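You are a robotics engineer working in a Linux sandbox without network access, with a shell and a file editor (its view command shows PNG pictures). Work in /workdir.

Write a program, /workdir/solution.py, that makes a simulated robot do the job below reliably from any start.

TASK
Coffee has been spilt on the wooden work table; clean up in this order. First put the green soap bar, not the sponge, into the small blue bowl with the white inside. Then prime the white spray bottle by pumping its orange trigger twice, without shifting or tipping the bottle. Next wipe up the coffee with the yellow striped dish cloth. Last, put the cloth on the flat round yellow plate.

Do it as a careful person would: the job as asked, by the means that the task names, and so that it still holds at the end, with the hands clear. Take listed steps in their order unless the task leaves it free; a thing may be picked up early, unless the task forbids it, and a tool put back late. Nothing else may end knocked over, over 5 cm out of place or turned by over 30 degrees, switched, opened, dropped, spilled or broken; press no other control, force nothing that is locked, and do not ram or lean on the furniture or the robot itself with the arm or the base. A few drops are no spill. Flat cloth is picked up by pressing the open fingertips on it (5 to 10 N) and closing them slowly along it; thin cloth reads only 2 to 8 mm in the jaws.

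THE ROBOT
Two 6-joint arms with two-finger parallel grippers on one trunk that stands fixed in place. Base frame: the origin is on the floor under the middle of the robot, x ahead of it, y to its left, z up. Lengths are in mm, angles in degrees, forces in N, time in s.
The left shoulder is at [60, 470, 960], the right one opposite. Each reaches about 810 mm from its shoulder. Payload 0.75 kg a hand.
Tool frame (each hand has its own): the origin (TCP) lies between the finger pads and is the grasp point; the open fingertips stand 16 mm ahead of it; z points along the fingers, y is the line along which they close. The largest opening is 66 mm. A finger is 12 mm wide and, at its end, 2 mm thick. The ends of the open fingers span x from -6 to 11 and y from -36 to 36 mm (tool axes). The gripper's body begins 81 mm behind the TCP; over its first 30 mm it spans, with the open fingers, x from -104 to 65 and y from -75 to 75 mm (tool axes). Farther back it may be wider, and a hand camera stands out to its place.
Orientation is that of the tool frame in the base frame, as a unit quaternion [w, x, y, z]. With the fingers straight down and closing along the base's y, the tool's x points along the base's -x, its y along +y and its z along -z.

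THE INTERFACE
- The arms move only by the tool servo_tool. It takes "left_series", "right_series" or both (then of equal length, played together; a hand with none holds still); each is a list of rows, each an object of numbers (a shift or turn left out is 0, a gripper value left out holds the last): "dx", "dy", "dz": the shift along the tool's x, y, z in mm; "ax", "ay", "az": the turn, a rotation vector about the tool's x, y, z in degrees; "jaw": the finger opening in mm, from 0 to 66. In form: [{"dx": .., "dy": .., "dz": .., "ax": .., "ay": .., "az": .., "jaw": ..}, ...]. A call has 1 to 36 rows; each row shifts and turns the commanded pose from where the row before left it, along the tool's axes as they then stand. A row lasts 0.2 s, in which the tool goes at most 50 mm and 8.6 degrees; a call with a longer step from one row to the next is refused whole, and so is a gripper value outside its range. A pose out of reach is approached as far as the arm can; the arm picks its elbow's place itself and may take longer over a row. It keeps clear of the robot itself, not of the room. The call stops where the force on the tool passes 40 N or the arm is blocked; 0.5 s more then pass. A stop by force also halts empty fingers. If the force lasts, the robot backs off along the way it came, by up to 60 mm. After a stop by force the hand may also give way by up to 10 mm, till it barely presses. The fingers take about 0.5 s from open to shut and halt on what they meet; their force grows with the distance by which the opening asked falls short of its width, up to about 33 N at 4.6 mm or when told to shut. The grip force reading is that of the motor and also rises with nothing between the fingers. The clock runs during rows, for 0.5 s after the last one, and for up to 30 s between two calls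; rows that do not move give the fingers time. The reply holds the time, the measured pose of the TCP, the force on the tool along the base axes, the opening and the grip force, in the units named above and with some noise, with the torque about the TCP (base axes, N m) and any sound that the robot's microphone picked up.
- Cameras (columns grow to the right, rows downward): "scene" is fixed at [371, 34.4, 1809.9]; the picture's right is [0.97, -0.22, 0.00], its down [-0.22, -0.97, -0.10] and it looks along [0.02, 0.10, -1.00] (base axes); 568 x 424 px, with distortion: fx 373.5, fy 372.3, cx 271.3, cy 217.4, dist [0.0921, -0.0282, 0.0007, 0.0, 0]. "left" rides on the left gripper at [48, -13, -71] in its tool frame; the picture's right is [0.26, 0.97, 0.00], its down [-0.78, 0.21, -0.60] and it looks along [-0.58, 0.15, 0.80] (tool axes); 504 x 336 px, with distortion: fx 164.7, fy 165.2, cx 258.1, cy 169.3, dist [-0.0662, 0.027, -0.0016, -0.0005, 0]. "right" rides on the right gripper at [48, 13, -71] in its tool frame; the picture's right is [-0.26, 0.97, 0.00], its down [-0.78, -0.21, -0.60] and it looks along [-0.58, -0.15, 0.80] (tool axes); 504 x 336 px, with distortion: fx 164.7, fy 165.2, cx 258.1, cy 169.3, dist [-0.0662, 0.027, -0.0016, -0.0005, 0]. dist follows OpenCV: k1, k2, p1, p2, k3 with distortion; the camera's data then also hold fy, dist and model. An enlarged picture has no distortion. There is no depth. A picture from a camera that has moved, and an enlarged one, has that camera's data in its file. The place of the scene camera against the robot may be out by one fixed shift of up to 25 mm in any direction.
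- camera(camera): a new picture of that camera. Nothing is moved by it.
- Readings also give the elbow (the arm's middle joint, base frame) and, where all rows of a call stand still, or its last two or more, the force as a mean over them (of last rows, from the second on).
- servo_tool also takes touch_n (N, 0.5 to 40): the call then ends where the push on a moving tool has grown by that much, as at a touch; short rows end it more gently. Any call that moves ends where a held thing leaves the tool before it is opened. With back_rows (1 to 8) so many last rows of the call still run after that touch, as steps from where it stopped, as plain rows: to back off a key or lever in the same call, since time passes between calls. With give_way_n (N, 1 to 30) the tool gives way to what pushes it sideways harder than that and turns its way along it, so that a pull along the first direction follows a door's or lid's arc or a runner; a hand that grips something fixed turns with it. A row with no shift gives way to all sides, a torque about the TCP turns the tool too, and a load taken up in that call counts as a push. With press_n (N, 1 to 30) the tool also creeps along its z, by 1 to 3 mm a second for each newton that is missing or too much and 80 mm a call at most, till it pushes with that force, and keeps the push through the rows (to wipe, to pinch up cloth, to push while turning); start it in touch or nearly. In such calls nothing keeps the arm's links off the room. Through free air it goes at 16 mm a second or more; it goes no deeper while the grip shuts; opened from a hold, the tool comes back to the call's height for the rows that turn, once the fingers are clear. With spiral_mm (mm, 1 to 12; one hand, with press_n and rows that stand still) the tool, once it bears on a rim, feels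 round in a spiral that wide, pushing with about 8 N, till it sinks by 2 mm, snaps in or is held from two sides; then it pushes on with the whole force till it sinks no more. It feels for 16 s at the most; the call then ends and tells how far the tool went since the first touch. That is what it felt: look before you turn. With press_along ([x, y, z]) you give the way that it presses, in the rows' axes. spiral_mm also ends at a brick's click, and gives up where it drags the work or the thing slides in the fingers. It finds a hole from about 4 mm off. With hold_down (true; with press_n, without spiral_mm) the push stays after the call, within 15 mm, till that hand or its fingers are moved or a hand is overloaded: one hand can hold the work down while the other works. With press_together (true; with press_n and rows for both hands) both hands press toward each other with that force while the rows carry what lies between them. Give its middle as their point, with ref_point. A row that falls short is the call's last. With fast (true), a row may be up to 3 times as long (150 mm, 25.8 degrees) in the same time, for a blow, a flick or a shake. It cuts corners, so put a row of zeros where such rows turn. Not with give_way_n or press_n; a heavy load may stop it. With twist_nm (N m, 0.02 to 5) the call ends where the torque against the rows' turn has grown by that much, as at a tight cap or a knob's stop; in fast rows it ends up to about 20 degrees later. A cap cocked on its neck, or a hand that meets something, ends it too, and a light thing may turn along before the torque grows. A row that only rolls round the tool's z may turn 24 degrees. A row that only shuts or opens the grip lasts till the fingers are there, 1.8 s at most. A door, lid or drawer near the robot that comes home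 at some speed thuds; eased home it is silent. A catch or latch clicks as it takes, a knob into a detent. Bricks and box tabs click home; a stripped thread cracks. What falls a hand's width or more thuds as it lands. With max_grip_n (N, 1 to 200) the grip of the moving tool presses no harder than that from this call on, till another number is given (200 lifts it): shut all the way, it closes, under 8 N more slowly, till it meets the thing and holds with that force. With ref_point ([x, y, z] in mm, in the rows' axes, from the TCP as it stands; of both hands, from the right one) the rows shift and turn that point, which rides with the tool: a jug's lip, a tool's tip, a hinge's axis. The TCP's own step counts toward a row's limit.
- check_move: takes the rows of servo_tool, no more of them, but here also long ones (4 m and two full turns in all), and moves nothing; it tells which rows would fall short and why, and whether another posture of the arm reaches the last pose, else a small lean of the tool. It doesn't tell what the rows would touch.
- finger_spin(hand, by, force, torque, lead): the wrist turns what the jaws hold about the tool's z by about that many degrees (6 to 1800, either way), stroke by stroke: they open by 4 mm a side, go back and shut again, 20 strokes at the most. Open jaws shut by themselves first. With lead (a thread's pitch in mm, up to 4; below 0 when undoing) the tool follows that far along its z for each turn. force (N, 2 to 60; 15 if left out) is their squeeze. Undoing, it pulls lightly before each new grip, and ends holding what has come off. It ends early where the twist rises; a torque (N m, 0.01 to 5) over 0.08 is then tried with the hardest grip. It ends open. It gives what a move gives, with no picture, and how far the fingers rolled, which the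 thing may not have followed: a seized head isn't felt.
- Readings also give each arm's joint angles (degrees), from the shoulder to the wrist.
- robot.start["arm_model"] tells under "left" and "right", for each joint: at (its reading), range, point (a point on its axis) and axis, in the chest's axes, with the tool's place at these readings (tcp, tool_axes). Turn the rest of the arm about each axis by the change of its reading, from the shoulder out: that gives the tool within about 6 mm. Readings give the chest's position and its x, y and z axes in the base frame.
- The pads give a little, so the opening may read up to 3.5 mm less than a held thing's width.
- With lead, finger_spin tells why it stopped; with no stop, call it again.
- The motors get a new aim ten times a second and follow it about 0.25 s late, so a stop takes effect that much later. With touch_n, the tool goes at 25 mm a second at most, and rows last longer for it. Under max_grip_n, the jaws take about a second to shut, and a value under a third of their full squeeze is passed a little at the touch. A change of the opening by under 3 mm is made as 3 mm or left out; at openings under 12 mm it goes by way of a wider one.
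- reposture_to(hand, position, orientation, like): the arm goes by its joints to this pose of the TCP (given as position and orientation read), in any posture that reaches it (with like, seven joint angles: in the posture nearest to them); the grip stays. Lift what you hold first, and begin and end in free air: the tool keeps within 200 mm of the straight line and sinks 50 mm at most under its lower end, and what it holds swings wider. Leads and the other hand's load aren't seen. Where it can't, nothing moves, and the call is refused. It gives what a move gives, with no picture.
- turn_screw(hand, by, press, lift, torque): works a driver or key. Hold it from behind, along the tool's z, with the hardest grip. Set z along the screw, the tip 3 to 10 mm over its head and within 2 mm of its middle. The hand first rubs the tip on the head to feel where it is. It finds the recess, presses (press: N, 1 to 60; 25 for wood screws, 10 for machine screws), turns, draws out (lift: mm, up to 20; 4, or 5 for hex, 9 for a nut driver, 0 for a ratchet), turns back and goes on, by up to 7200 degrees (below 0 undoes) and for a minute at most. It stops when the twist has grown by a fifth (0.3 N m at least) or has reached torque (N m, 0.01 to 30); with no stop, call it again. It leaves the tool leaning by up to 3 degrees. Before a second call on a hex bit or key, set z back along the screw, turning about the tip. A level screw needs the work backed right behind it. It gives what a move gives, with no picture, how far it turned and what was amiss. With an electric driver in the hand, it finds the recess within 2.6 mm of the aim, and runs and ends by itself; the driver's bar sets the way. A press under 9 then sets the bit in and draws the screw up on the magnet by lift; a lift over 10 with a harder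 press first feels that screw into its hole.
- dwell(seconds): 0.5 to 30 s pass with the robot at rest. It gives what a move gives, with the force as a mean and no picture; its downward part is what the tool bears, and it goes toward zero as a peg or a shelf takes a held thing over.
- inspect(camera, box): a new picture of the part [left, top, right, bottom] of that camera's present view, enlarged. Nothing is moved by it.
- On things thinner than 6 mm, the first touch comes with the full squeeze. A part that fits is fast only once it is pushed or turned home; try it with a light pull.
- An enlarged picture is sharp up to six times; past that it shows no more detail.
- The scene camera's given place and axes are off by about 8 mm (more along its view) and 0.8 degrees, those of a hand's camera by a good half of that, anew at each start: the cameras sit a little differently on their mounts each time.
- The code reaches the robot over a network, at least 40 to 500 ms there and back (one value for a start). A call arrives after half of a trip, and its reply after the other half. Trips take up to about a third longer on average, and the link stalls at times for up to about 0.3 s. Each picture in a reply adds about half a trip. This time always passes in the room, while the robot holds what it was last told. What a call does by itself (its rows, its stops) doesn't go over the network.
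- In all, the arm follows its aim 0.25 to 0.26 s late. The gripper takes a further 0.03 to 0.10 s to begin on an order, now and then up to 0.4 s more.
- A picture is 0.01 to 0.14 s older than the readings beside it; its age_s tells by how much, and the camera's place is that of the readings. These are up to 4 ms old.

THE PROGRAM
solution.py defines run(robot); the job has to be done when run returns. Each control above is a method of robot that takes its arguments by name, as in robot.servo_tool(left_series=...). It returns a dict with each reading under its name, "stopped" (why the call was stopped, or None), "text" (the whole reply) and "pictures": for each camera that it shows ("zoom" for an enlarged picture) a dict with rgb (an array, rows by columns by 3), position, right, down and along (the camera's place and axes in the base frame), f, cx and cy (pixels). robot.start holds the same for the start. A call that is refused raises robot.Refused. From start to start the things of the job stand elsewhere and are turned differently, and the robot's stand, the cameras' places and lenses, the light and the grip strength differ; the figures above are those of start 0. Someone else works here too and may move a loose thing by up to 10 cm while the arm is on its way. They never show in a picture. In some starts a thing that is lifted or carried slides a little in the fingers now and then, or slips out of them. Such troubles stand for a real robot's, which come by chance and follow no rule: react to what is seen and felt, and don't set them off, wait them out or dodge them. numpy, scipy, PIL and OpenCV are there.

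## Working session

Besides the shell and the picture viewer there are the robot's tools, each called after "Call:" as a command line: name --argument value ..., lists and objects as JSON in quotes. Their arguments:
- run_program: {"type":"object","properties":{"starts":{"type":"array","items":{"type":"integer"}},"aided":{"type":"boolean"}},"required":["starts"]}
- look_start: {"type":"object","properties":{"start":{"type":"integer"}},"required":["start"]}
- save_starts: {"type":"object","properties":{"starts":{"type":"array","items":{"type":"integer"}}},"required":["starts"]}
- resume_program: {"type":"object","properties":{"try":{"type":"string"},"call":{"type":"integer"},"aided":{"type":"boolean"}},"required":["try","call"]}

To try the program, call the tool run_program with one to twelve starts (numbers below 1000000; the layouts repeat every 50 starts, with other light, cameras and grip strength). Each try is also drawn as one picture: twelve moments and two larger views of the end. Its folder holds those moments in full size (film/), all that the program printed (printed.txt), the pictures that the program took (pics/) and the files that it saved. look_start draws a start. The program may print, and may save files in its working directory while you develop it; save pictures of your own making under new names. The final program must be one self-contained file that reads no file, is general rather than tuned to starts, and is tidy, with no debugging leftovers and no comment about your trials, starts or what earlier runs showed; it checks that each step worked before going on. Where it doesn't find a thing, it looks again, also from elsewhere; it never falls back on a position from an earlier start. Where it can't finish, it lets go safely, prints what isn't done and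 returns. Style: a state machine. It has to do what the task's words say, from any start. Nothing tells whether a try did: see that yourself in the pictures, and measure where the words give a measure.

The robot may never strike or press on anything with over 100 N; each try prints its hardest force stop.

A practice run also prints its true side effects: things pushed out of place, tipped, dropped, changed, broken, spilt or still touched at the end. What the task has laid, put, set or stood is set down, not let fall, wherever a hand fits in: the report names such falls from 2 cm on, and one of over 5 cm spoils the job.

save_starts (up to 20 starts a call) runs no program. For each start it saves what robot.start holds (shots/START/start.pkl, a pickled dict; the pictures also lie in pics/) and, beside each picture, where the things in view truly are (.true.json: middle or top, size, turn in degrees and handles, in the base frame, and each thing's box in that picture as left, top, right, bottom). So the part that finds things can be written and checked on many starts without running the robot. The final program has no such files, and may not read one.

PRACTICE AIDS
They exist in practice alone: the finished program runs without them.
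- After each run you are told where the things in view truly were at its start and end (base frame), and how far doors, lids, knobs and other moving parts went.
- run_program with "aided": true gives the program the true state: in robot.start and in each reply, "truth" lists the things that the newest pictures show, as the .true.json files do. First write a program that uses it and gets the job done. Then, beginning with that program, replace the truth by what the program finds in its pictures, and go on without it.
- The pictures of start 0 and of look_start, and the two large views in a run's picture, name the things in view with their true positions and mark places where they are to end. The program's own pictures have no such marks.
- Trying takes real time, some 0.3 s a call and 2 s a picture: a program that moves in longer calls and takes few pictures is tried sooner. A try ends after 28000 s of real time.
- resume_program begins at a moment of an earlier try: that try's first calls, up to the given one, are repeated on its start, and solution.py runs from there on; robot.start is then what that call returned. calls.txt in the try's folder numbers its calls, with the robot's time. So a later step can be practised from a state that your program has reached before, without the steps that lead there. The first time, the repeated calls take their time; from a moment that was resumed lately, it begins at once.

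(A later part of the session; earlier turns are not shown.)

View /workdir/dev/mont0.png

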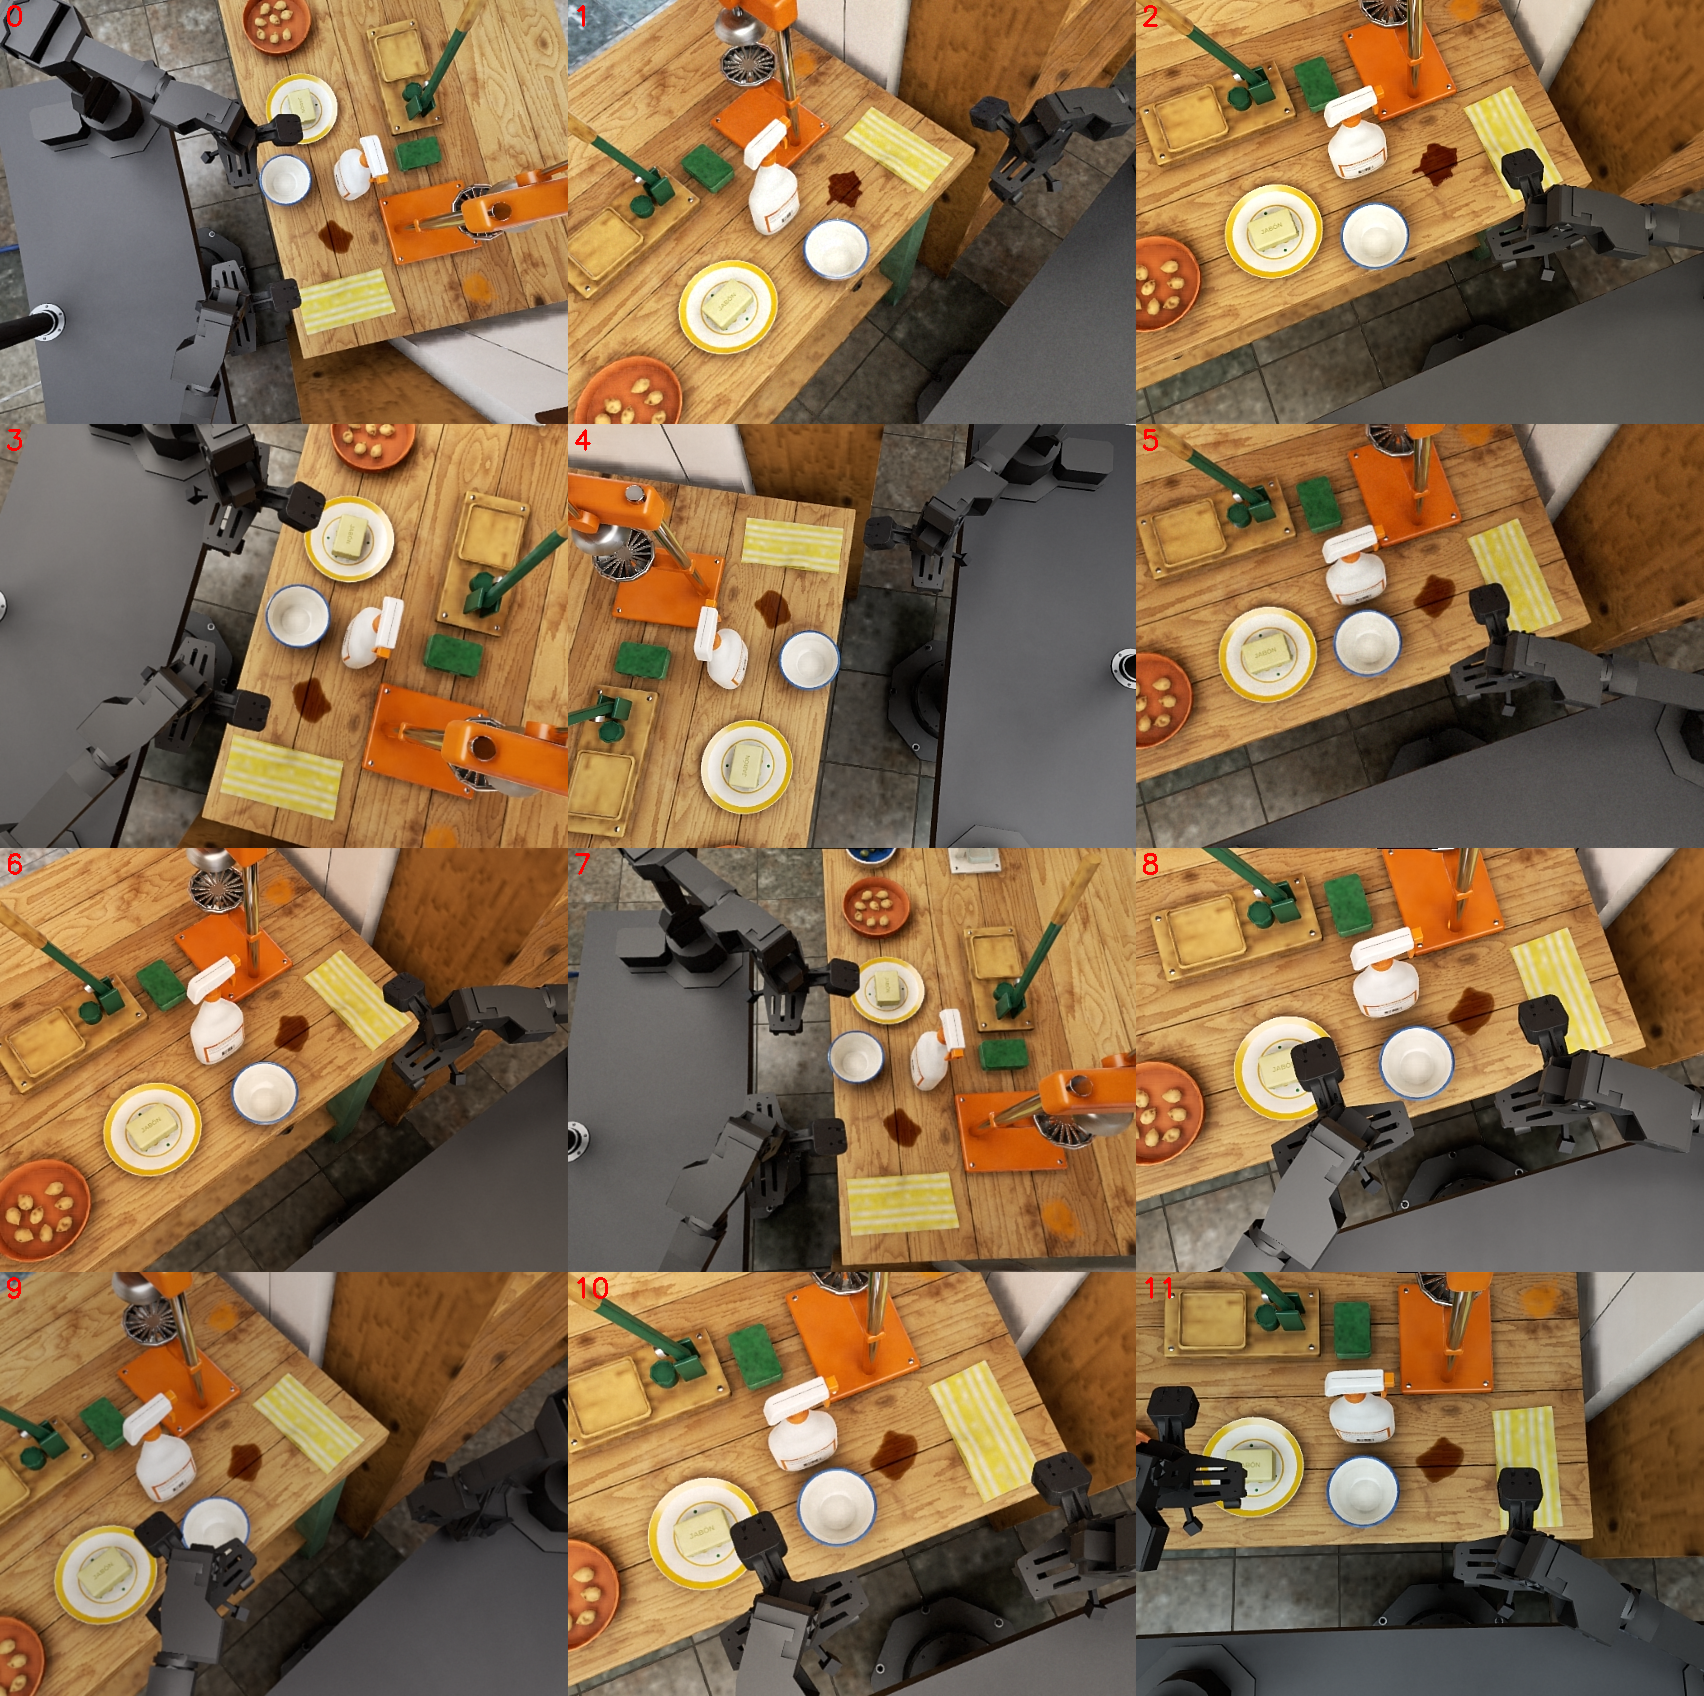

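```bash
cd /workdir; python3 - <<'E'
import json
seen=set()
for s in range(40):
    for c in ['scene','left','right']:
        for t in json.load(open(f'shots/{s}/pics/000_{c}.true.json'))['things']:
            if t['name'] not in seen:
                seen.add(t['name']); print(s,t)
E
cat > solution.py <<'E'
import numpy as np
def run(robot):
    for t in robot.start.get('truth', []):
        print(t)
    r = robot.inspect(camera='scene', box=[140, 90, 270, 250])
    print(r['text']); print({k:v for k,v in r['pictures']['zoom'].items() if k!='rgb'}, r['pictures']['zoom']['rgb'].shape)
    r = robot.inspect(camera='scene', box=[100, 250, 230, 360])
    r = robot.inspect(camera='scene', box=[240, 90, 400, 220])
    r = robot.servo_tool(left_series=[{'dz': -10}])
    print(r['text']); print(r.keys(), list(r['pictures'].keys()))
    r = robot.check_move(left_series=[{'dx': -300}, {'dy': -300}, {'ay': 90}])
    print(r)
    r = robot.dwell(seconds=1)
    print(r['text'])
E
```

```text
0 {'name': 'olive oil soap bar', 'centre': [520.0, 370.0, 884.0], 'size': [80.0, 55.0, 32.0], 'yaw': -90.0, 'tilt': 0, 'foot_top_z': [868.0, 900.0], 'box': [288, 88, 316, 125]}
0 {'name': 'grater bowl', 'top': [436.0, 196.0, 867.0], 'size': [50.0, 50.0], 'yaw': 9.0}
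0 {'name': 'spray bottle trigger', 'centre': [590.0, 131.0, 1085.0], 'handles': [[590.0, 124.0, 1080.0]], 'moves': 'turns', 'axis': [1.0, 0.0, 0.0], 'pivot': [590.0, 135.0, 1108.0], 'now': -0.0, 'shut_open': [0.0, 20.0], 'box': [369, 176, 376, 183]}
0 {'name': 'dish cloth', 'centre': [510.0, -117.0, 862.0], 'corners': [[622.0, -171.0, 861.0], [616.0, -61.0, 861.0], [398.0, -67.0, 861.0], [402.0, -177.0, 861.0]], 'top_z': 872.0, 'own_corners': [[398.0, -67.0, 861.0], [399.0, -68.0, 863.0], [614.0, -63.0, 863.0], [616.0, -61.0, 861.0]], 'lies_open': 0.54, 'box': [299, 267, 396, 336]}
0 {'name': 'side plate', 'centre': [520.0, 370.0, 869.0], 'size': [180.0, 180.0, 19.0], 'yaw': -90.0, 'tilt': 0, 'foot_top_z': [860.0, 879.0], 'box': [266, 73, 338, 144]}
0 {'name': 'small blue bowl', 'centre': [436.0, 196.0, 891.0], 'size': [124.0, 118.0, 61.0], 'yaw': 9.0, 'tilt': 0, 'foot_top_z': [860.0, 921.0], 'box': [259, 154, 312, 205]}
0 {'name': 'spray bottle', 'centre': [590.0, 167.0, 995.0], 'size': [111.0, 58.0, 270.0], 'yaw': 90.0, 'tilt': 0, 'foot_top_z': [860.0, 1130.0], 'box': [334, 135, 389, 200]}
0 {'name': 'almond', 'centre': [497.0, 566.0, 875.0], 'size': [35.0, 23.0, 16.0], 'yaw': 64.0, 'tilt': 6, 'foot_top_z': [866.0, 884.0], 'box': [270, 31, 279, 44]}
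0 {'name': 'work table right drawer', 'centre': [590.0, 145.0, 731.0], 'handles': [[396.0, 145.0, 746.0]], 'moves': 'slides', 'axis': [-1.0, 0.0, 0.0], 'now': 0.0, 'shut_open': [0.0, 340.0]}
1 {'name': 'green olive', 'centre': [524.0, 800.0, 876.0], 'size': [24.0, 19.0, 19.0], 'yaw': 32.0, 'tilt': 0, 'foot_top_z': [867.0, 886.0]}
1 {'name': 'olive dish', 'centre': [560.0, 800.0, 875.0], 'size': [140.0, 133.0, 29.0], 'yaw': 90.0, 'tilt': 0, 'foot_top_z': [860.0, 889.0]}
4 {'name': 'bean beaker', 'centre': [540.0, 970.0, 903.0], 'size': [74.0, 74.0, 85.0], 'yaw': 90.0, 'tilt': 0, 'foot_top_z': [860.0, 945.0]}
8 {'name': 'almond dish', 'centre': [460.0, 500.0, 877.0], 'size': [172.0, 164.0, 33.0], 'yaw': 90.0, 'tilt': 0, 'foot_top_z': [860.0, 893.0], 'box': [-27, 213, 70, 318]}
8 {'name': 'almond cracker lever', 'centre': [740.0, 242.0, 1104.0], 'handles': [[740.0, 266.0, 1197.0]], 'moves': 'turns', 'axis': [-1.0, 0.0, 0.0], 'pivot': [740.0, 195.0, 931.0], 'now': -75.0, 'shut_open': [-75.0, 3.0], 'box': [62, -2, 152, 55]}
9 {'name': 'tomato jar', 'centre': [485.0, -617.0, 902.0], 'size': [80.0, 76.0, 125.0], 'yaw': -110.0, 'tilt': 0, 'foot_top_z': [840.0, 965.0]}
18 {'name': 'sponge', 'centre': [720.0, 190.0, 876.0], 'corners': [[765.0, 160.0, 889.0], [765.0, 220.0, 863.0], [675.0, 220.0, 863.0], [675.0, 160.0, 863.0]], 'top_z': 892.0, 'box': [340, 112, 401, 173]}
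```

Call:
run_program --starts '[1]' --aided true

```text
start 1: the program ran to its end; ended at 4 s after 6 calls; force stops 0; side effects: none; picture: runs/004_start1/film.png
truly, at the start (base frame, mm): olive oil soap bar middle [570.0, 370.0, 884.0], turned -90.0 degrees; grater bowl top [484.0, 167.0, 867.0], turned 94.0 degrees; spray bottle trigger middle [640.0, 131.0, 1085.0], turned to -0.0 degrees (shut 0.0, open 20.0); dish cloth middle [560.0, -117.0, 862.0], its own corners [[448.0, -67.0, 861.0], [449.0, -68.0, 863.0], [664.0, -63.0, 863.0], [666.0, -62.0, 861.0]], 54% lying open; side plate middle [570.0, 370.0, 869.0], turned -90.0 degrees; green olive middle [524.0, 800.0, 876.0], turned 32.0 degrees; green olive middle [543.0, 773.0, 876.0], turned -25.0 degrees; small blue bowl middle [484.0, 167.0, 891.0], turned 94.0 degrees; green olive middle [551.0, 813.0, 876.0], turned 83.0 degrees; almond middle [522.0, 612.0, 875.0], turned -21.0 degrees; green olive middle [564.0, 789.0, 876.0], turned -47.0 degrees; olive dish middle [560.0, 800.0, 875.0], turned 90.0 degrees; almond middle [540.0, 643.0, 875.0], turned -145.0 degrees; green olive middle [567.0, 836.0, 876.0], turned -61.0 degrees; almond middle [515.0, 583.0, 875.0], turned 95.0 degrees; green olive middle [590.0, 793.0, 876.0], turned 70.0 degrees
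truly, at the end (base frame, mm): olive oil soap bar middle [570.0, 370.0, 884.0], turned -90.0 degrees; grater bowl top [484.0, 167.0, 867.0], turned 94.0 degrees; spray bottle trigger middle [640.0, 131.0, 1085.0], turned to -0.0 degrees (shut 0.0, open 20.0); dish cloth middle [560.0, -117.0, 862.0], its own corners [[448.0, -67.0, 861.0], [449.0, -68.0, 863.0], [664.0, -63.0, 863.0], [666.0, -62.0, 861.0]], 54% lying open; side plate middle [570.0, 370.0, 869.0], turned -90.0 degrees; green olive middle [524.0, 800.0, 876.0], turned 32.0 degrees; green olive middle [543.0, 773.0, 876.0], turned -25.0 degrees; small blue bowl middle [484.0, 167.0, 891.0], turned 94.0 degrees; green olive middle [551.0, 813.0, 876.0], turned 83.0 degrees; almond middle [522.0, 612.0, 875.0], turned -21.0 degrees; green olive middle [564.0, 789.0, 876.0], turned -47.0 degrees; olive dish middle [560.0, 800.0, 875.0], turned 90.0 degrees; almond middle [540.0, 643.0, 875.0], turned -145.0 degrees; green olive middle [567.0, 836.0, 876.0], turned -61.0 degrees; almond middle [515.0, 583.0, 875.0], turned 95.0 degrees; green olive middle [590.0, 793.0, 876.0], turned 70.0 degrees
truly, parts that move: spray bottle trigger turns from 0 (shut) to 20 (open) degrees: -0 at the start, -0 to -0 on the way, -0 at the end
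 861.0]], 'lies_open': 0.54}, {'name': 'side plate', 'centre': [570.0, 370.0, 869.0], 'size': [180.0, 180.0, 19.0], 'yaw': -90.0, 'tilt': 0, 'foot_top_z': [860.0, 879.0]}, {'name': 'green olive', 'centre': [524.0, 800.0, 876.0], 'size': [24.0, 19.0, 19.0], 'yaw': 32.0, 'tilt': 0, 'foot_top_z': [867.0, 886.0]}, {'name': 'green olive', 'centre': [543.0, 773.0, 876.0], 'size': [24.0, 19.0, 19.0], 'yaw': -25.0, 'tilt': 0, 'foot_top_z': [867.0, 886.0]}, {'name': 'small blue bowl', 'centre': [484.0, 167.0, 891.0], 'size': [124.0, 118.0, 61.0], 'yaw': 94.0, 'tilt': 0, 'foot_top_z': [860.0, 921.0]}, {'name': 'green olive', 'centre': [551.0, 813.0, 876.0], 'size': [24.0, 19.0, 19.0], 'yaw': 83.0, 'tilt': 0, 'foot_top_z': [867.0, 886.0]}, {'name': 'almond', 'centre': [522.0, 612.0, 875.0], 'size': [34.0, 22.0, 16.0], 'yaw': -21.0, 'tilt': 6, 'foot_top_z': [866.0, 884.0]}, {'name': 'green olive', 'centre': [564.0, 789.0, 876.0], 'size': [24.0, 19.0, 19.0], 'yaw': -47.0, 'tilt': 0, 'foot_top_z': [867.0, 886.0]}, {'name': 'olive dish', 'centre': [560.0, 800.0, 875.0], 'size': [140.0, 133.0, 29.0], 'yaw': 90.0, 'tilt': 0, 'foot_top_z': [860.0, 889.0]}, {'name': 'almond', 'centre': [540.0, 643.0, 875.0], 'size': [36.0, 24.0, 16.0], 'yaw': -145.0, 'tilt': 6, 'foot_top_z': [866.0, 884.0]}, {'name': 'green olive', 'centre': [567.0, 836.0, 876.0], 'size': [24.0, 19.0, 19.0], 'yaw': -61.0, 'tilt': 0, 'foot_top_z': [867.0, 886.0]}, {'name': 'almond', 'centre': [515.0, 583.0, 875.0], 'size': [34.0, 22.0, 16.0], 'yaw': 95.0, 'tilt': 6, 'foot_top_z': [866.0, 884.0]}, {'name': 'green olive', 'centre': [590.0, 793.0, 876.0], 'size': [24.0, 19.0, 19.0], 'yaw': 70.0, 'tilt': 0, 'foot_top_z': [867.0, 886.0]}], 'pictures': {}}
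t: 3.8
left_position: [267.1, 767.4, 1100.7]
left_orientation: [-0.005, 0.0, 1.0, -0.009]
left_wrist_force: [-5.6, -7.6, -8.7]
left_mean force: [-6.13, -8.31, -8.45]
left_torque: [0.38, -0.18, -0.02]
left_opening: 66.1
left_finger_force: 0.0
left_joint angles: [-55.2, 1.9, 0.0, 80.0, 0.0, 99.3, -55.2]
left_elbow: [100.2, 527.0, 1258.1]
right_position: [283.2, -60.0, 1071.5]
right_orientation: [-0.003, -0.001, 1.0, -0.004]
right_wrist_force: [5.4, 8.9, 5.9]
right_mean force: [5.18, 9.01, 6.67]
right_torque: [-0.33, 0.2, 0.07]
right_opening: 66.1
right_finger_force: 0.1
right_joint angles: [61.4, 23.7, 0.0, 54.7, 0.1, 102.2, 61.3]
right_elbow: [143.7, -316.0, 1211.2]
chest position: [-0.0, 0.1, 960.0]
chest axes: [[1.0, 0.0, 0.0], [0.0, 1.0, 0.0], [0.0, 0.0, 1.0]]
```

```bash
cd /workdir/runs/004_start1; ls -R . | head -50; cat calls.txt; cut -c1-1200 printed.txt | sed -n 17,70p
```

```text
.:
calls.txt
film
film.png
pics
printed.txt
solution.py

./film:
00_0s.png
01_0s.png
02_0s.png
03_0s.png
04_0s.png
05_0s.png
06_4s.png
07_4s.png
08_4s.png
09_4s.png
10_4s.png
11_4s.png

./pics:
000_left.json
000_left.png
000_right.json
000_right.png
000_scene.json
000_scene.png
001_zoom.json
001_zoom.png
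002_zoom.json
002_zoom.png
003_zoom.json
003_zoom.png
1 0.1 s inspect
2 0.5 s inspect
3 0.8 s inspect
4 1.8 s servo_tool
5 2.1 s check_move
6 3.8 s dwell
2.63 times; it has an f, cx and cy of its own
{'position': array([ 187.7,  489.5, 1902.9]), 'right': array([-0.7525, -0.6586,  0.    ]), 'down': array([-0.5831,  0.6662, -0.465 ]), 'along': array([ 0.3063, -0.3499, -0.8853]), 'f': 1511.9, 'cx': 457.6, 'cy': 335.0, 'age_s': 0.051} (421, 568, 3)
t: 1.8
left_position: [267.0, 767.4, 1100.2]
left_orientation: [-0.005, 0.0, 1.0, -0.009]
left_wrist_force: [-7.6, -8.7, -9.6]
left_torque: [0.43, -0.14, -0.02]
left_opening: 66.1
left_finger_force: 0.0
left_joint angles: [-55.2, 1.9, 0.0, 80.1, 0.0, 99.2, -55.2]
left_elbow: [100.2, 527.0, 1258.1]
right_position: [283.2, -60.0, 1071.7]
right_orientation: [-0.003, -0.001, 1.0, -0.004]
right_wrist_force: [5.5, 9.3, 7.5]
right_torque: [-0.31, 0.27, 0.01]
right_opening: 66.1
right_finger_force: 0.1
right_joint angles: [61.4, 23.7, 0.0, 54.7, 0.1, 102.3, 61.3]
right_elbow: [143.7, -316.0, 1211.2]
left joints allow a turn about the tool's z of: [120.0, -230.0]
chest position: [-0.0, 0.1, 960.0]
chest axes: [[1.0, 0.0, 0.0], [0.0, 1.0, 0.0], [0.0, 0.0, 1.0]]
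dict_keys(['stopped', 'text', 't', 'left_position', 'left_orientation', 'left_wrist_force', 'left_torque', 'left_opening', 'left_finger_force', 'left_joint angles', 'left_elbow', 'right_position', 'right_orientation', 'right_wrist_force', 'right_torque', 'right_opening', 'right_finger_force', 'right_joint angles', 'right_elbow', "left joints allow a turn about the tool's z of", 'chest position', 'chest axes', 'truth', 'pictures']) []
{'stopped': None, 'text': 'left hand would fall short: row 1, 2, 3 (row 1: joint 5 at its end (1 is at the shoulder); short by 109.0 mm and 0.0 degrees; no clear posture reaches the last pose from here)', 'left hand would fall short': 'row 1, 2, 3 (row 1: joint 5 at its end (1 is at the shoulder); short by 109.0 mm and 0.0 degrees; no clear posture reaches the last pose from here)', 'truth': [{'name': 'olive oil soap bar', 'centre': [570.0, 370.0, 884.0], 'size': [80.0, 55.0, 32.0], 'yaw': -90.0, 'tilt': 0, 'foot_top_z': [868.0, 900.0]}, {'name': 'grater bowl', 'top': [484.0, 167.0, 867.0], 'size': [50.0, 50.0], 'yaw': 94.0}, {'name': 'spray bottle trigger', 'centre': [640.0, 131.0, 1085.0], 'handles': [[640.0, 124.0, 1080.0]], 'moves': 'turns', 'axis': [1.0, 0.0, 0.0], 'pivot': [640.0, 135.0, 1108.0], 'now': -0.0, 'shut_open': [0.0, 20.0]}, {'name': 'dish cloth', 'centre': [560.0, -117.0, 862.0], 'corners': [[672.0, -171.0, 861.0], [666.0, -62.0, 861.0], [448.0, -67.0, 861.0], [452.0, -177.0, 861.0]], 'top_z': 872.0, 'own_corners': [[448.0, -67.0, 861.0], [449.0, -68.0, 863.0], [664.0, -63.0, 863.0], [666.0, -62.0, 861.0]], 'lies_open': 0.54}, {'name': 'side plate', 'centre': [570
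t: 3.8
left_position: [267.1, 767.4, 1100.7]
left_orientation: [-0.005, 0.0, 1.0, -0.009]
left_wrist_force: [-5.6, -7.6, -8.7]
left_mean force: [-6.13, -8.31, -8.45]
left_torque: [0.38, -0.18, -0.02]
left_opening: 66.1
left_finger_force: 0.0
left_joint angles: [-55.2, 1.9, 0.0, 80.0, 0.0, 99.3, -55.2]
left_elbow: [100.2, 527.0, 1258.1]
right_position: [283.2, -60.0, 1071.5]
right_orientation: [-0.003, -0.001, 1.0, -0.004]
right_wrist_force: [5.4, 8.9, 5.9]
right_mean force: [5.18, 9.01, 6.67]
right_torque: [-0.33, 0.2, 0.07]
right_opening: 66.1
right_finger_force: 0.1
right_joint angles: [61.4, 23.7, 0.0, 54.7, 0.1, 102.2, 61.3]
right_elbow: [143.7, -316.0, 1211.2]
chest position: [-0.0, 0.1, 960.0]
chest axes: [[1.0, 0.0, 0.0], [0.0, 1.0, 0.0], [0.0, 0.0, 1.0]]
```

View /workdir/runs/004_start1/film.png

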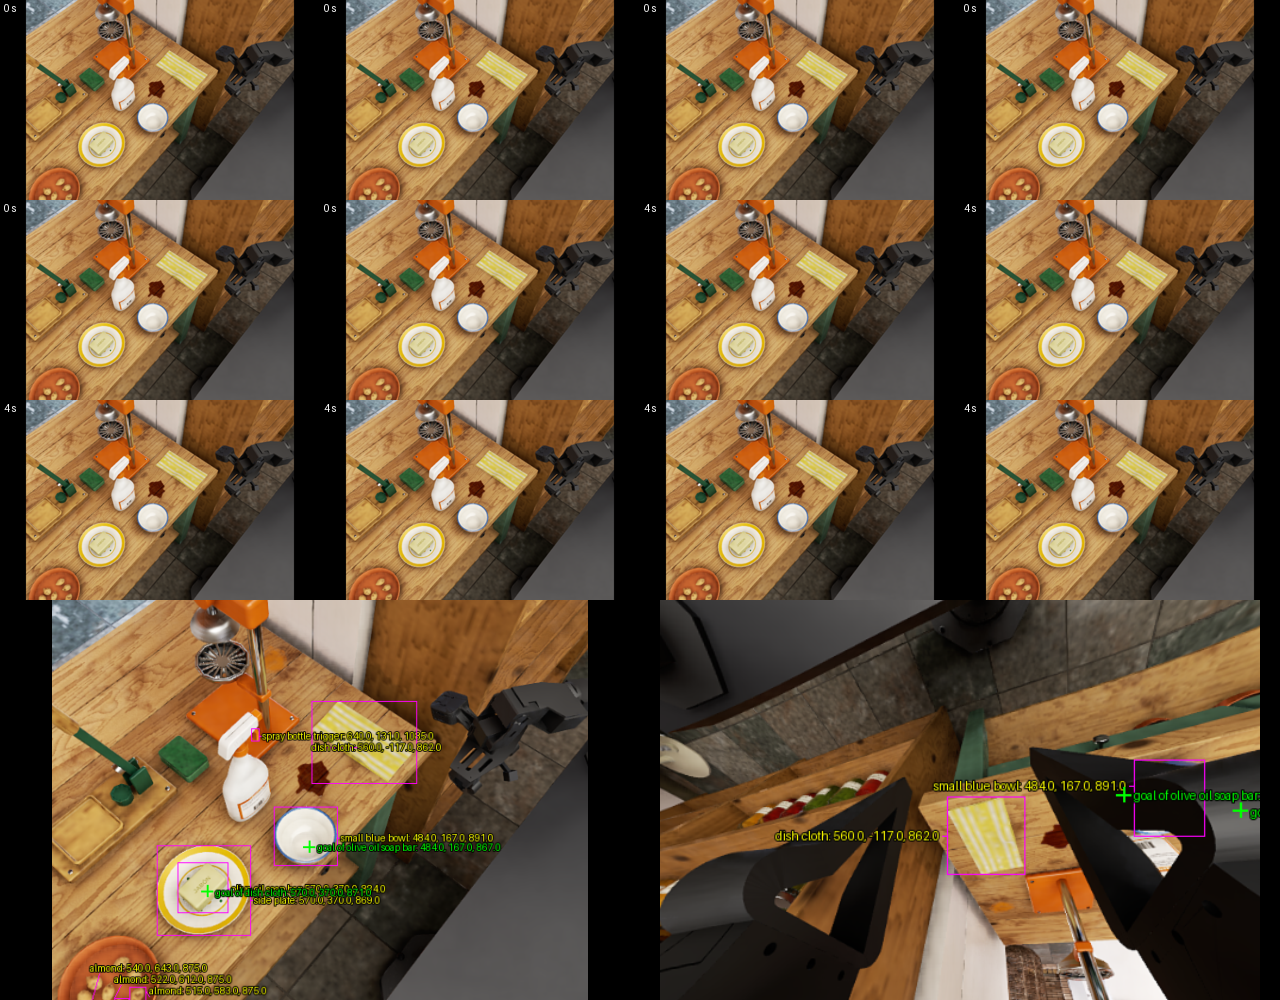

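```bash
cd /workdir/runs/004_start1/pics; python3 -c "
import cv2,numpy as np
ims=[cv2.imread(f'00{i}_zoom.png') for i in (1,2,3)]
print([i.shape for i in ims])
h=max(i.shape[0] for i in ims)
cv2.imwrite('/workdir/dev/v.png',np.hstack([cv2.copyMakeBorder(i,0,h-i.shape[0],0,0,0) for i in ims]))"; head -c 3000 ../printed.txt | tail -c 1200; grep -n -i "zoom" ../printed.txt | cut -c1-300
```

```text
[(421, 568, 3), (421, 568, 3), (421, 568, 3)]
ize': [140.0, 133.0, 29.0], 'yaw': 90.0, 'tilt': 0, 'foot_top_z': [860.0, 889.0]}
{'name': 'almond', 'centre': [540.0, 643.0, 875.0], 'size': [36.0, 24.0, 16.0], 'yaw': -145.0, 'tilt': 6, 'foot_top_z': [866.0, 884.0]}
{'name': 'green olive', 'centre': [567.0, 836.0, 876.0], 'size': [24.0, 19.0, 19.0], 'yaw': -61.0, 'tilt': 0, 'foot_top_z': [867.0, 886.0]}
{'name': 'almond', 'centre': [515.0, 583.0, 875.0], 'size': [34.0, 22.0, 16.0], 'yaw': 95.0, 'tilt': 6, 'foot_top_z': [866.0, 884.0]}
{'name': 'green olive', 'centre': [590.0, 793.0, 876.0], 'size': [24.0, 19.0, 19.0], 'yaw': 70.0, 'tilt': 0, 'foot_top_z': [867.0, 886.0]}
2.63 times; it has an f, cx and cy of its own
{'position': array([ 187.7,  489.5, 1902.9]), 'right': array([-0.7525, -0.6586,  0.    ]), 'down': array([-0.5831,  0.6662, -0.465 ]), 'along': array([ 0.3063, -0.3499, -0.8853]), 'f': 1511.9, 'cx': 457.6, 'cy': 335.0, 'age_s': 0.051} (421, 568, 3)
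t: 1.8
left_position: [267.0, 767.4, 1100.2]
left_orientation: [-0.005, 0.0, 1.0, -0.009]
left_wrist_force: [-7.6, -8.7, -9.6]
left_torque: [0.43, -0.14, -0.02]
left_opening: 66.1
left_finger_force: 0.0
left_joint angles: [-55.2, 1.9, 0.0, 80.1, 0.0, 99.2, -55.2]
left_elbow
```

View /workdir/dev/v.png

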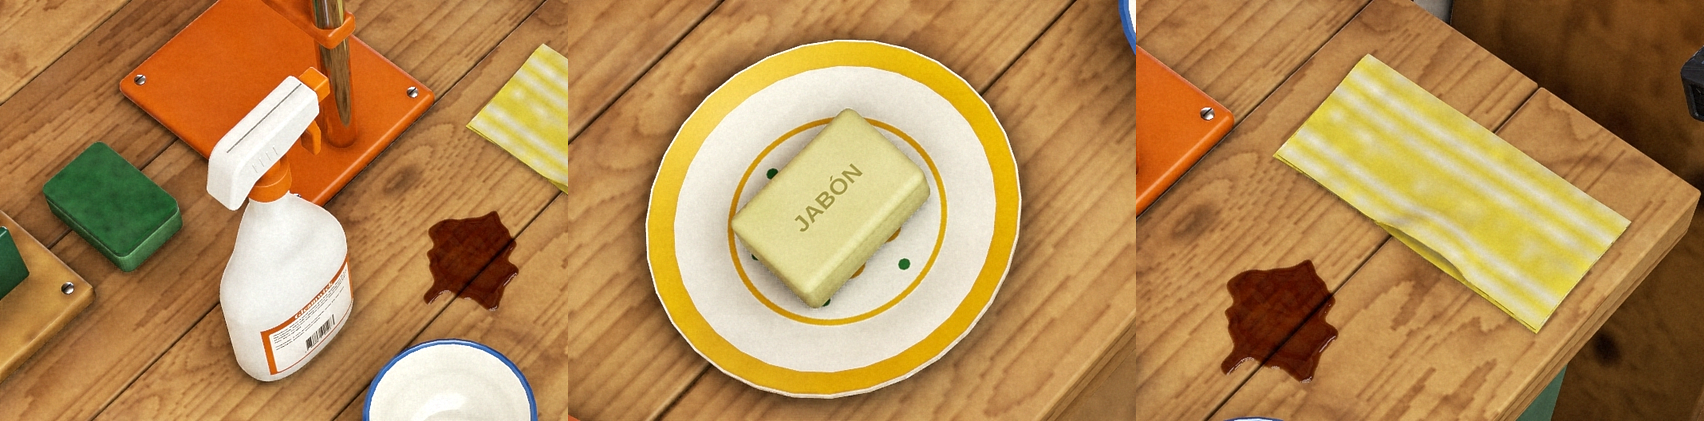

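```bash
cd /workdir; cat > dev/kin.py <<'E'
import numpy as np, pickle
from scipy.spatial.transform import Rotation as Rot
def load(s): return pickle.load(open(f'/workdir/shots/{s}/start.pkl','rb'))
class Kin:
    def __init__(s,m,chest):
        s.at=np.array(m['at']); s.rng=np.array(m['range']); s.pt=np.array(m['point'])+chest; s.ax=np.array(m['axis'])
        s.tcp=np.array(m['tcp'])+chest; s.R=np.array(m['tool_axes']).T
    def fk(s,q):
        R=np.eye(3); t=np.zeros(3); pts=[];axs=[]
        for i in range(7):
            pts.append(R@s.pt[i]+t); axs.append(R@s.ax[i])
            n=np.linalg.norm(s.ax[i])
            if n<.5: continue
            Ri=Rot.from_rotvec(s.ax[i]/n*np.radians(q[i]-s.at[i])).as_matrix()
            t=t+R@(s.pt[i]-Ri@s.pt[i]); R=R@Ri
        return R@s.tcp+t,R@s.R,np.array(pts),np.array(axs)
if __name__=='__main__':
    np.set_printoptions(precision=1,suppress=True)
    for st in (0,9):
        d=load(st)
        for h in ('left','right'):
            k=Kin(d['arm_model'][h],np.array(d['chest position']))
            print(st,h,d[h+'_position'],d[h+'_orientation'],d[h+'_joint angles'])
            p,R,pts,axs=k.fk(np.zeros(7)); print(p,'\n',R.round(2).tolist(),'\n',pts,'\n',axs.round(2).tolist())
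    for st in range(40):
        d=load(st)
        print(st,d['left_orientation'],d['right_orientation'],d['left_joint angles'],d['right_joint angles'],d['left_opening'])
E
python3 dev/kin.py
```

```text
0 left [347.5, 233.0, 1073.2] [-0.004, 0.001, 1.0, 0.003] [39.4, 3.0, 0.0, 83.8, 0.1, 93.8, 39.3]
[ 119.4  470.  1759.7] 
 [[1.0, 0.0, -0.0], [-0.0, 1.0, 0.0], [0.0, 0.0, 1.0]] 
 [[  59.8  470.   912. ]
 [  59.8  470.   960. ]
 [  59.8  470.   960. ]
 [ 119.4  470.  1260. ]
 [ 119.4  470.  1460. ]
 [ 119.4  470.  1560. ]
 [ 119.4  470.  1664.7]] 
 [[0.0, 0.0, -1.0], [0.0, 1.0, 0.0], [0.0, 0.0, 0.0], [0.0, 1.0, -0.0], [-0.0, 0.0, -1.0], [0.0, 1.0, -0.0], [0.0, -0.0, -1.0]]
0 right [285.5, -46.7, 1071.5] [-0.005, -0.001, 1.0, -0.008] [61.9, 27.8, 0.0, 48.1, 0.1, 105.3, 61.8]
[ 119.3 -470.  1759.7] 
 [[1.0, -0.0, -0.0], [0.0, 1.0, -0.0], [0.0, 0.0, 1.0]] 
 [[  59.8 -470.   911.9]
 [  59.8 -470.   960. ]
 [  59.8 -470.   960. ]
 [ 119.4 -470.  1260. ]
 [ 119.4 -469.9 1460. ]
 [ 119.4 -470.  1560. ]
 [ 119.4 -470.  1664.7]] 
 [[0.0, 0.0, 1.0], [-0.0, 1.0, 0.0], [0.0, 0.0, 0.0], [-0.0, 1.0, -0.0], [-0.0, -0.0, 1.0], [-0.0, 1.0, 0.0], [0.0, -0.0, 1.0]]
9 left [310.4, 170.8, 1073.0] [-0.003, 0.001, 1.0, 0.004] [50.1, 6.5, 0.0, 79.4, 0.0, 94.7, 49.9]
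[ 119.5  470.  1759.7] 
 [[1.0, 0.0, -0.0], [-0.0, 1.0, -0.0], [0.0, 0.0, 1.0]] 
 [[  60.1  470.1  911.8]
 [  60.1  470.1  959.9]
 [  60.1  470.1  959.9]
 [ 119.6  470.1 1259.9]
 [ 119.5  470.1 1460. ]
 [ 119.6  470.1 1559.9]
 [ 119.6  470.1 1664.7]] 
 [[0.0, 0.0, -1.0], [-0.0, 1.0, 0.0], [0.0, 0.0, 0.0], [-0.0, 1.0, -0.0], [0.0, -0.0, -1.0], [-0.0, 1.0, -0.0], [0.0, 0.0, -1.0]]
9 right [118.7, -362.7, 893.4] [-0.279, -0.002, 0.824, -0.493] [60.9, 19.5, 0.0, 129.9, 0.2, 99.7, 60.4]
[ 119.5 -469.8 1759.4] 
 [[1.0, -0.0, -0.0], [0.0, 1.0, 0.0], [0.0, -0.0, 1.0]] 
 [[  60.1 -469.9  911.9]
 [  60.1 -469.9  959.9]
 [  60.1 -469.9  959.9]
 [ 119.7 -470.  1259.9]
 [ 119.7 -469.9 1459.7]
 [ 119.7 -469.9 1559.8]
 [ 119.7 -469.9 1664.5]] 
 [[0.0, 0.0, 1.0], [0.0, 1.0, 0.0], [0.0, 0.0, 0.0], [0.0, 1.0, 0.0], [-0.0, -0.0, 1.0], [0.0, 1.0, -0.0], [-0.0, 0.0, 1.0]]
0 [-0.004, 0.001, 1.0, 0.003] [-0.005, -0.001, 1.0, -0.008] [39.4, 3.0, 0.0, 83.8, 0.1, 93.8, 39.3] [61.9, 27.8, 0.0, 48.1, 0.1, 105.3, 61.8] 66.1
1 [-0.006, 0.0, 1.0, -0.009] [-0.004, -0.001, 1.0, -0.005] [-55.2, 1.9, 0.0, 81.9, -0.1, 97.5, -55.2] [61.4, 23.7, 0.0, 54.6, 0.1, 102.4, 61.3] 66.1
2 [-0.011, -0.001, 1.0, -0.015] [-0.002, -0.001, 1.0, -0.005] [-51.8, 2.4, 0.0, 87.2, 0.0, 92.5, -51.8] [61.8, 27.1, 0.0, 49.1, 0.0, 104.5, 61.7] 66.0
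3 [-0.003, 0.001, 1.0, 0.003] [-0.003, 0.0, 1.0, -0.005] [49.2, 0.5, 0.0, 77.0, 0.0, 103.1, 49.1] [61.4, 24.6, 0.0, 53.2, 0.1, 103.0, 61.4] 65.9
4 [-0.012, -0.001, 1.0, -0.015] [-0.002, 0.002, 1.0, -0.006] [-49.9, 2.3, 0.0, 87.0, 0.0, 93.0, -49.9] [61.3, 23.0, 0.0, 55.7, -0.1, 102.0, 61.5] 66.0
5 [-0.013, 0.0, 1.0, -0.011] [-0.005, -0.001, 1.0, -0.005] [-46.3, 2.3, 0.0, 87.4, -0.2, 92.4, -46.3] [60.8, 19.5, 0.0, 61.2, 0.1, 100.1, 60.7] 66.1
6 [-0.011, 0.0, 1.0, -0.013] [-0.004, 0.0, 1.0, -0.006] [-51.0, 2.4, 0.0, 87.1, -0.1, 92.6, -51.1] [60.8, 19.4, 0.0, 61.4, 0.1, 100.0, 60.7] 66.0
7 [-0.004, 0.0, 1.0, 0.004] [-0.003, -0.002, 1.0, -0.003] [50.1, 8.9, 0.0, 68.2, 0.1, 103.6, 50.1] [60.7, 21.6, 0.0, 50.4, 0.2, 108.6, 60.6] 65.9
8 [-0.002, 0.0, 1.0, 0.004] [-0.003, 0.0, 1.0, -0.005] [49.9, 6.0, 0.0, 74.1, 0.0, 100.3, 49.8] [60.9, 20.1, 0.0, 60.2, 0.1, 100.4, 60.9] 66.0
9 [-0.003, 0.001, 1.0, 0.004] [-0.279, -0.002, 0.824, -0.493] [50.1, 6.5, 0.0, 79.4, 0.0, 94.7, 49.9] [60.9, 19.5, 0.0, 129.9, 0.2, 99.7, 60.4] 65.9
10 [-0.004, 0.0, 1.0, 0.003] [-0.003, -0.001, 1.0, -0.007] [38.5, -0.8, 0.0, 82.5, 0.1, 98.8, 38.5] [61.6, 25.6, 0.0, 51.8, -0.1, 103.5, 61.5] 66.0
11 [-0.004, 0.001, 1.0, 0.001] [-0.003, -0.001, 1.0, -0.005] [15.9, -1.7, 0.0, 89.5, 0.0, 92.7, 15.8] [62.5, 32.4, 0.0, 40.1, 0.1, 108.2, 62.4] 66.0
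12 [-0.004, 0.0, 1.0, 0.006] [-0.004, 0.0, 1.0, -0.005] [59.9, 12.9, 0.0, 66.8, 0.1, 101.0, 59.9] [59.6, 10.3, 0.0, 67.8, 0.1, 102.6, 59.6] 66.0
13 [-0.003, 0.001, 1.0, 0.004] [-0.002, 0.0, 1.0, -0.006] [38.5, -1.1, 0.0, 88.8, 0.0, 92.9, 38.4] [61.0, 21.0, 0.0, 58.9, 0.0, 100.8, 60.9] 66.0
14 [-0.004, 0.001, 1.0, 0.005] [-0.003, -0.002, 1.0, -0.004] [50.3, 8.2, 0.0, 77.2, 0.0, 95.3, 50.2] [60.3, 15.9, 0.0, 66.6, 0.2, 98.1, 60.1] 66.1
15 [-0.004, 0.001, 1.0, 0.004] [-0.004, -0.001, 1.0, -0.007] [49.0, -2.9, 0.0, 81.0, 0.0, 102.5, 48.9] [63.2, 40.1, 0.0, 26.7, 0.1, 114.2, 63.1] 66.0
16 [-0.004, 0.001, 1.0, 0.003] [-0.003, 0.0, 1.0, -0.004] [31.6, 3.2, 0.0, 83.7, 0.0, 93.8, 31.4] [60.2, 15.1, 0.0, 67.7, 0.1, 97.8, 60.2] 65.9
17 [-0.012, 0.0, 1.0, -0.014] [-0.004, -0.001, 1.0, -0.005] [-51.3, 2.5, 0.0, 86.7, -0.1, 93.0, -51.2] [61.0, 20.9, 0.0, 59.1, 0.1, 100.8, 60.8] 66.0
18 [-0.004, 0.0, 1.0, 0.002] [-0.004, 0.003, 1.0, -0.005] [24.2, -6.0, 0.0, 94.4, 0.0, 92.2, 24.1] [61.4, 24.5, 0.0, 53.4, 0.1, 102.9, 61.7] 66.0
19 [-0.003, 0.001, 1.0, 0.004] [-0.003, -0.001, 1.0, -0.005] [49.1, -0.8, 0.0, 77.9, 0.0, 103.5, 48.9] [61.3, 23.3, 0.0, 55.3, 0.1, 102.1, 61.2] 66.0
20 [-0.004, 0.0, 1.0, 0.004] [-0.004, 0.0, 1.0, -0.005] [39.8, 4.6, 0.0, 82.0, 0.0, 94.2, 39.7] [60.9, 20.6, 0.0, 59.6, 0.1, 100.6, 60.9] 66.0
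21 [-0.004, 0.001, 1.0, 0.003] [-0.003, -0.001, 1.0, -0.005] [48.9, -3.6, 0.0, 74.2, 0.0, 110.1, 48.8] [62.8, 34.7, 0.0, 36.2, 0.0, 109.8, 62.6] 65.9
22 [-0.005, 0.001, 1.0, 0.001] [-0.002, 0.0, 1.0, -0.006] [11.1, 4.5, 0.0, 82.0, 0.0, 94.2, 11.0] [61.5, 24.5, 0.0, 53.3, 0.0, 102.9, 61.4] 66.0
23 [-0.003, 0.001, 1.0, 0.004] [-0.003, 0.001, 1.0, -0.004] [49.9, 4.9, 0.0, 81.4, -0.1, 94.3, 49.7] [61.0, 20.9, 0.0, 59.0, 0.0, 100.7, 61.0] 65.9
24 [-0.011, 0.0, 1.0, -0.015] [-0.004, 0.0, 1.0, -0.005] [-51.5, 2.5, 0.0, 86.9, 0.0, 92.9, -51.5] [61.5, 24.6, 0.0, 53.1, 0.1, 102.9, 61.4] 65.9
25 [-0.012, 0.0, 1.0, -0.014] [-0.003, -0.001, 1.0, -0.003] [-50.4, 2.5, 0.0, 86.7, -0.1, 93.0, -50.5] [60.5, 19.4, 0.0, 55.2, 0.1, 106.0, 60.4] 66.1
26 [-0.01, -0.001, 1.0, -0.013] [-0.004, -0.002, 1.0, -0.004] [-52.5, 2.1, 0.0, 86.7, 0.0, 93.1, -52.5] [60.4, 18.4, 0.0, 58.0, 0.2, 104.2, 60.3] 65.9
27 [-0.012, 0.0, 1.0, -0.014] [-0.003, -0.001, 1.0, -0.005] [-51.3, 2.4, 0.0, 87.4, -0.1, 92.3, -51.3] [60.3, 18.0, 0.0, 55.8, 0.0, 106.8, 60.2] 66.0
28 [-0.003, 0.0, 1.0, 0.004] [-0.003, -0.001, 1.0, -0.005] [50.5, 9.4, 0.0, 75.6, 0.1, 95.7, 50.4] [60.4, 19.1, 0.0, 53.5, 0.1, 108.2, 60.3] 66.0
29 [-0.011, 0.0, 1.0, -0.014] [-0.003, 0.0, 1.0, -0.004] [-52.0, 2.3, 0.0, 87.1, 0.0, 92.7, -52.0] [60.3, 14.8, 0.0, 68.2, 0.1, 97.7, 60.3] 65.9
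30 [-0.003, 0.002, 1.0, 0.003] [-0.002, 0.002, 1.0, -0.007] [49.2, 0.0, 0.0, 80.6, 0.1, 99.9, 49.0] [61.7, 26.6, 0.0, 50.0, -0.1, 104.2, 61.9] 66.0
31 [-0.011, 0.0, 1.0, -0.015] [-0.004, -0.001, 1.0, -0.005] [-51.5, 2.4, 0.0, 86.9, 0.0, 92.8, -51.5] [61.6, 25.5, 0.0, 51.7, 0.1, 103.5, 61.5] 66.0
32 [-0.013, 0.0, 1.0, -0.013] [-0.003, 0.0, 1.0, -0.004] [-45.1, 2.4, 0.0, 86.8, 0.0, 93.0, -45.1] [59.8, 9.2, 0.0, 75.8, 0.1, 95.6, 59.7] 66.0
33 [-0.008, -0.001, 1.0, -0.01] [-0.002, 0.0, 1.0, -0.006] [-55.6, -14.9, 0.0, 93.2, -0.1, 103.2, -55.5] [62.5, 32.3, 0.0, 40.4, -0.1, 108.0, 62.4] 65.9
34 [-0.004, 0.001, 1.0, 0.004] [-0.004, -0.001, 1.0, -0.005] [48.9, -3.5, 0.0, 76.0, 0.1, 108.1, 48.7] [61.3, 23.6, 0.0, 54.8, 0.2, 102.4, 61.2] 65.9
35 [-0.004, 0.001, 1.0, 0.003] [-0.004, 0.0, 1.0, -0.005] [37.1, -7.3, 0.0, 86.0, 0.0, 101.8, 36.9] [61.4, 24.2, 0.0, 53.9, 0.1, 102.6, 61.4] 66.0
36 [-0.005, 0.0, 1.0, 0.003] [-0.003, 0.0, 1.0, -0.007] [21.3, -1.3, 0.0, 82.9, -0.1, 99.1, 21.2] [61.5, 24.6, 0.0, 53.2, -0.1, 103.0, 61.4] 65.9
37 [-0.01, 0.0, 1.0, -0.015] [-0.004, -0.001, 1.0, -0.006] [-55.1, 2.3, 0.0, 87.1, 0.0, 92.7, -55.1] [62.5, 32.0, 0.0, 41.0, 0.2, 107.9, 62.3] 66.1
38 [-0.004, 0.001, 1.0, 0.003] [-0.003, 0.003, 1.0, -0.009] [39.7, 4.1, 0.0, 82.5, 0.0, 94.0, 39.6] [61.0, 20.8, 0.0, 59.3, -0.1, 101.0, 61.3] 65.9
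39 [-0.01, 0.0, 1.0, -0.014] [-0.004, -0.001, 1.0, -0.005] [-51.5, 2.3, 0.0, 86.7, 0.0, 93.0, -51.5] [61.2, 22.3, 0.0, 57.0, 0.1, 101.5, 61.1] 66.1
```

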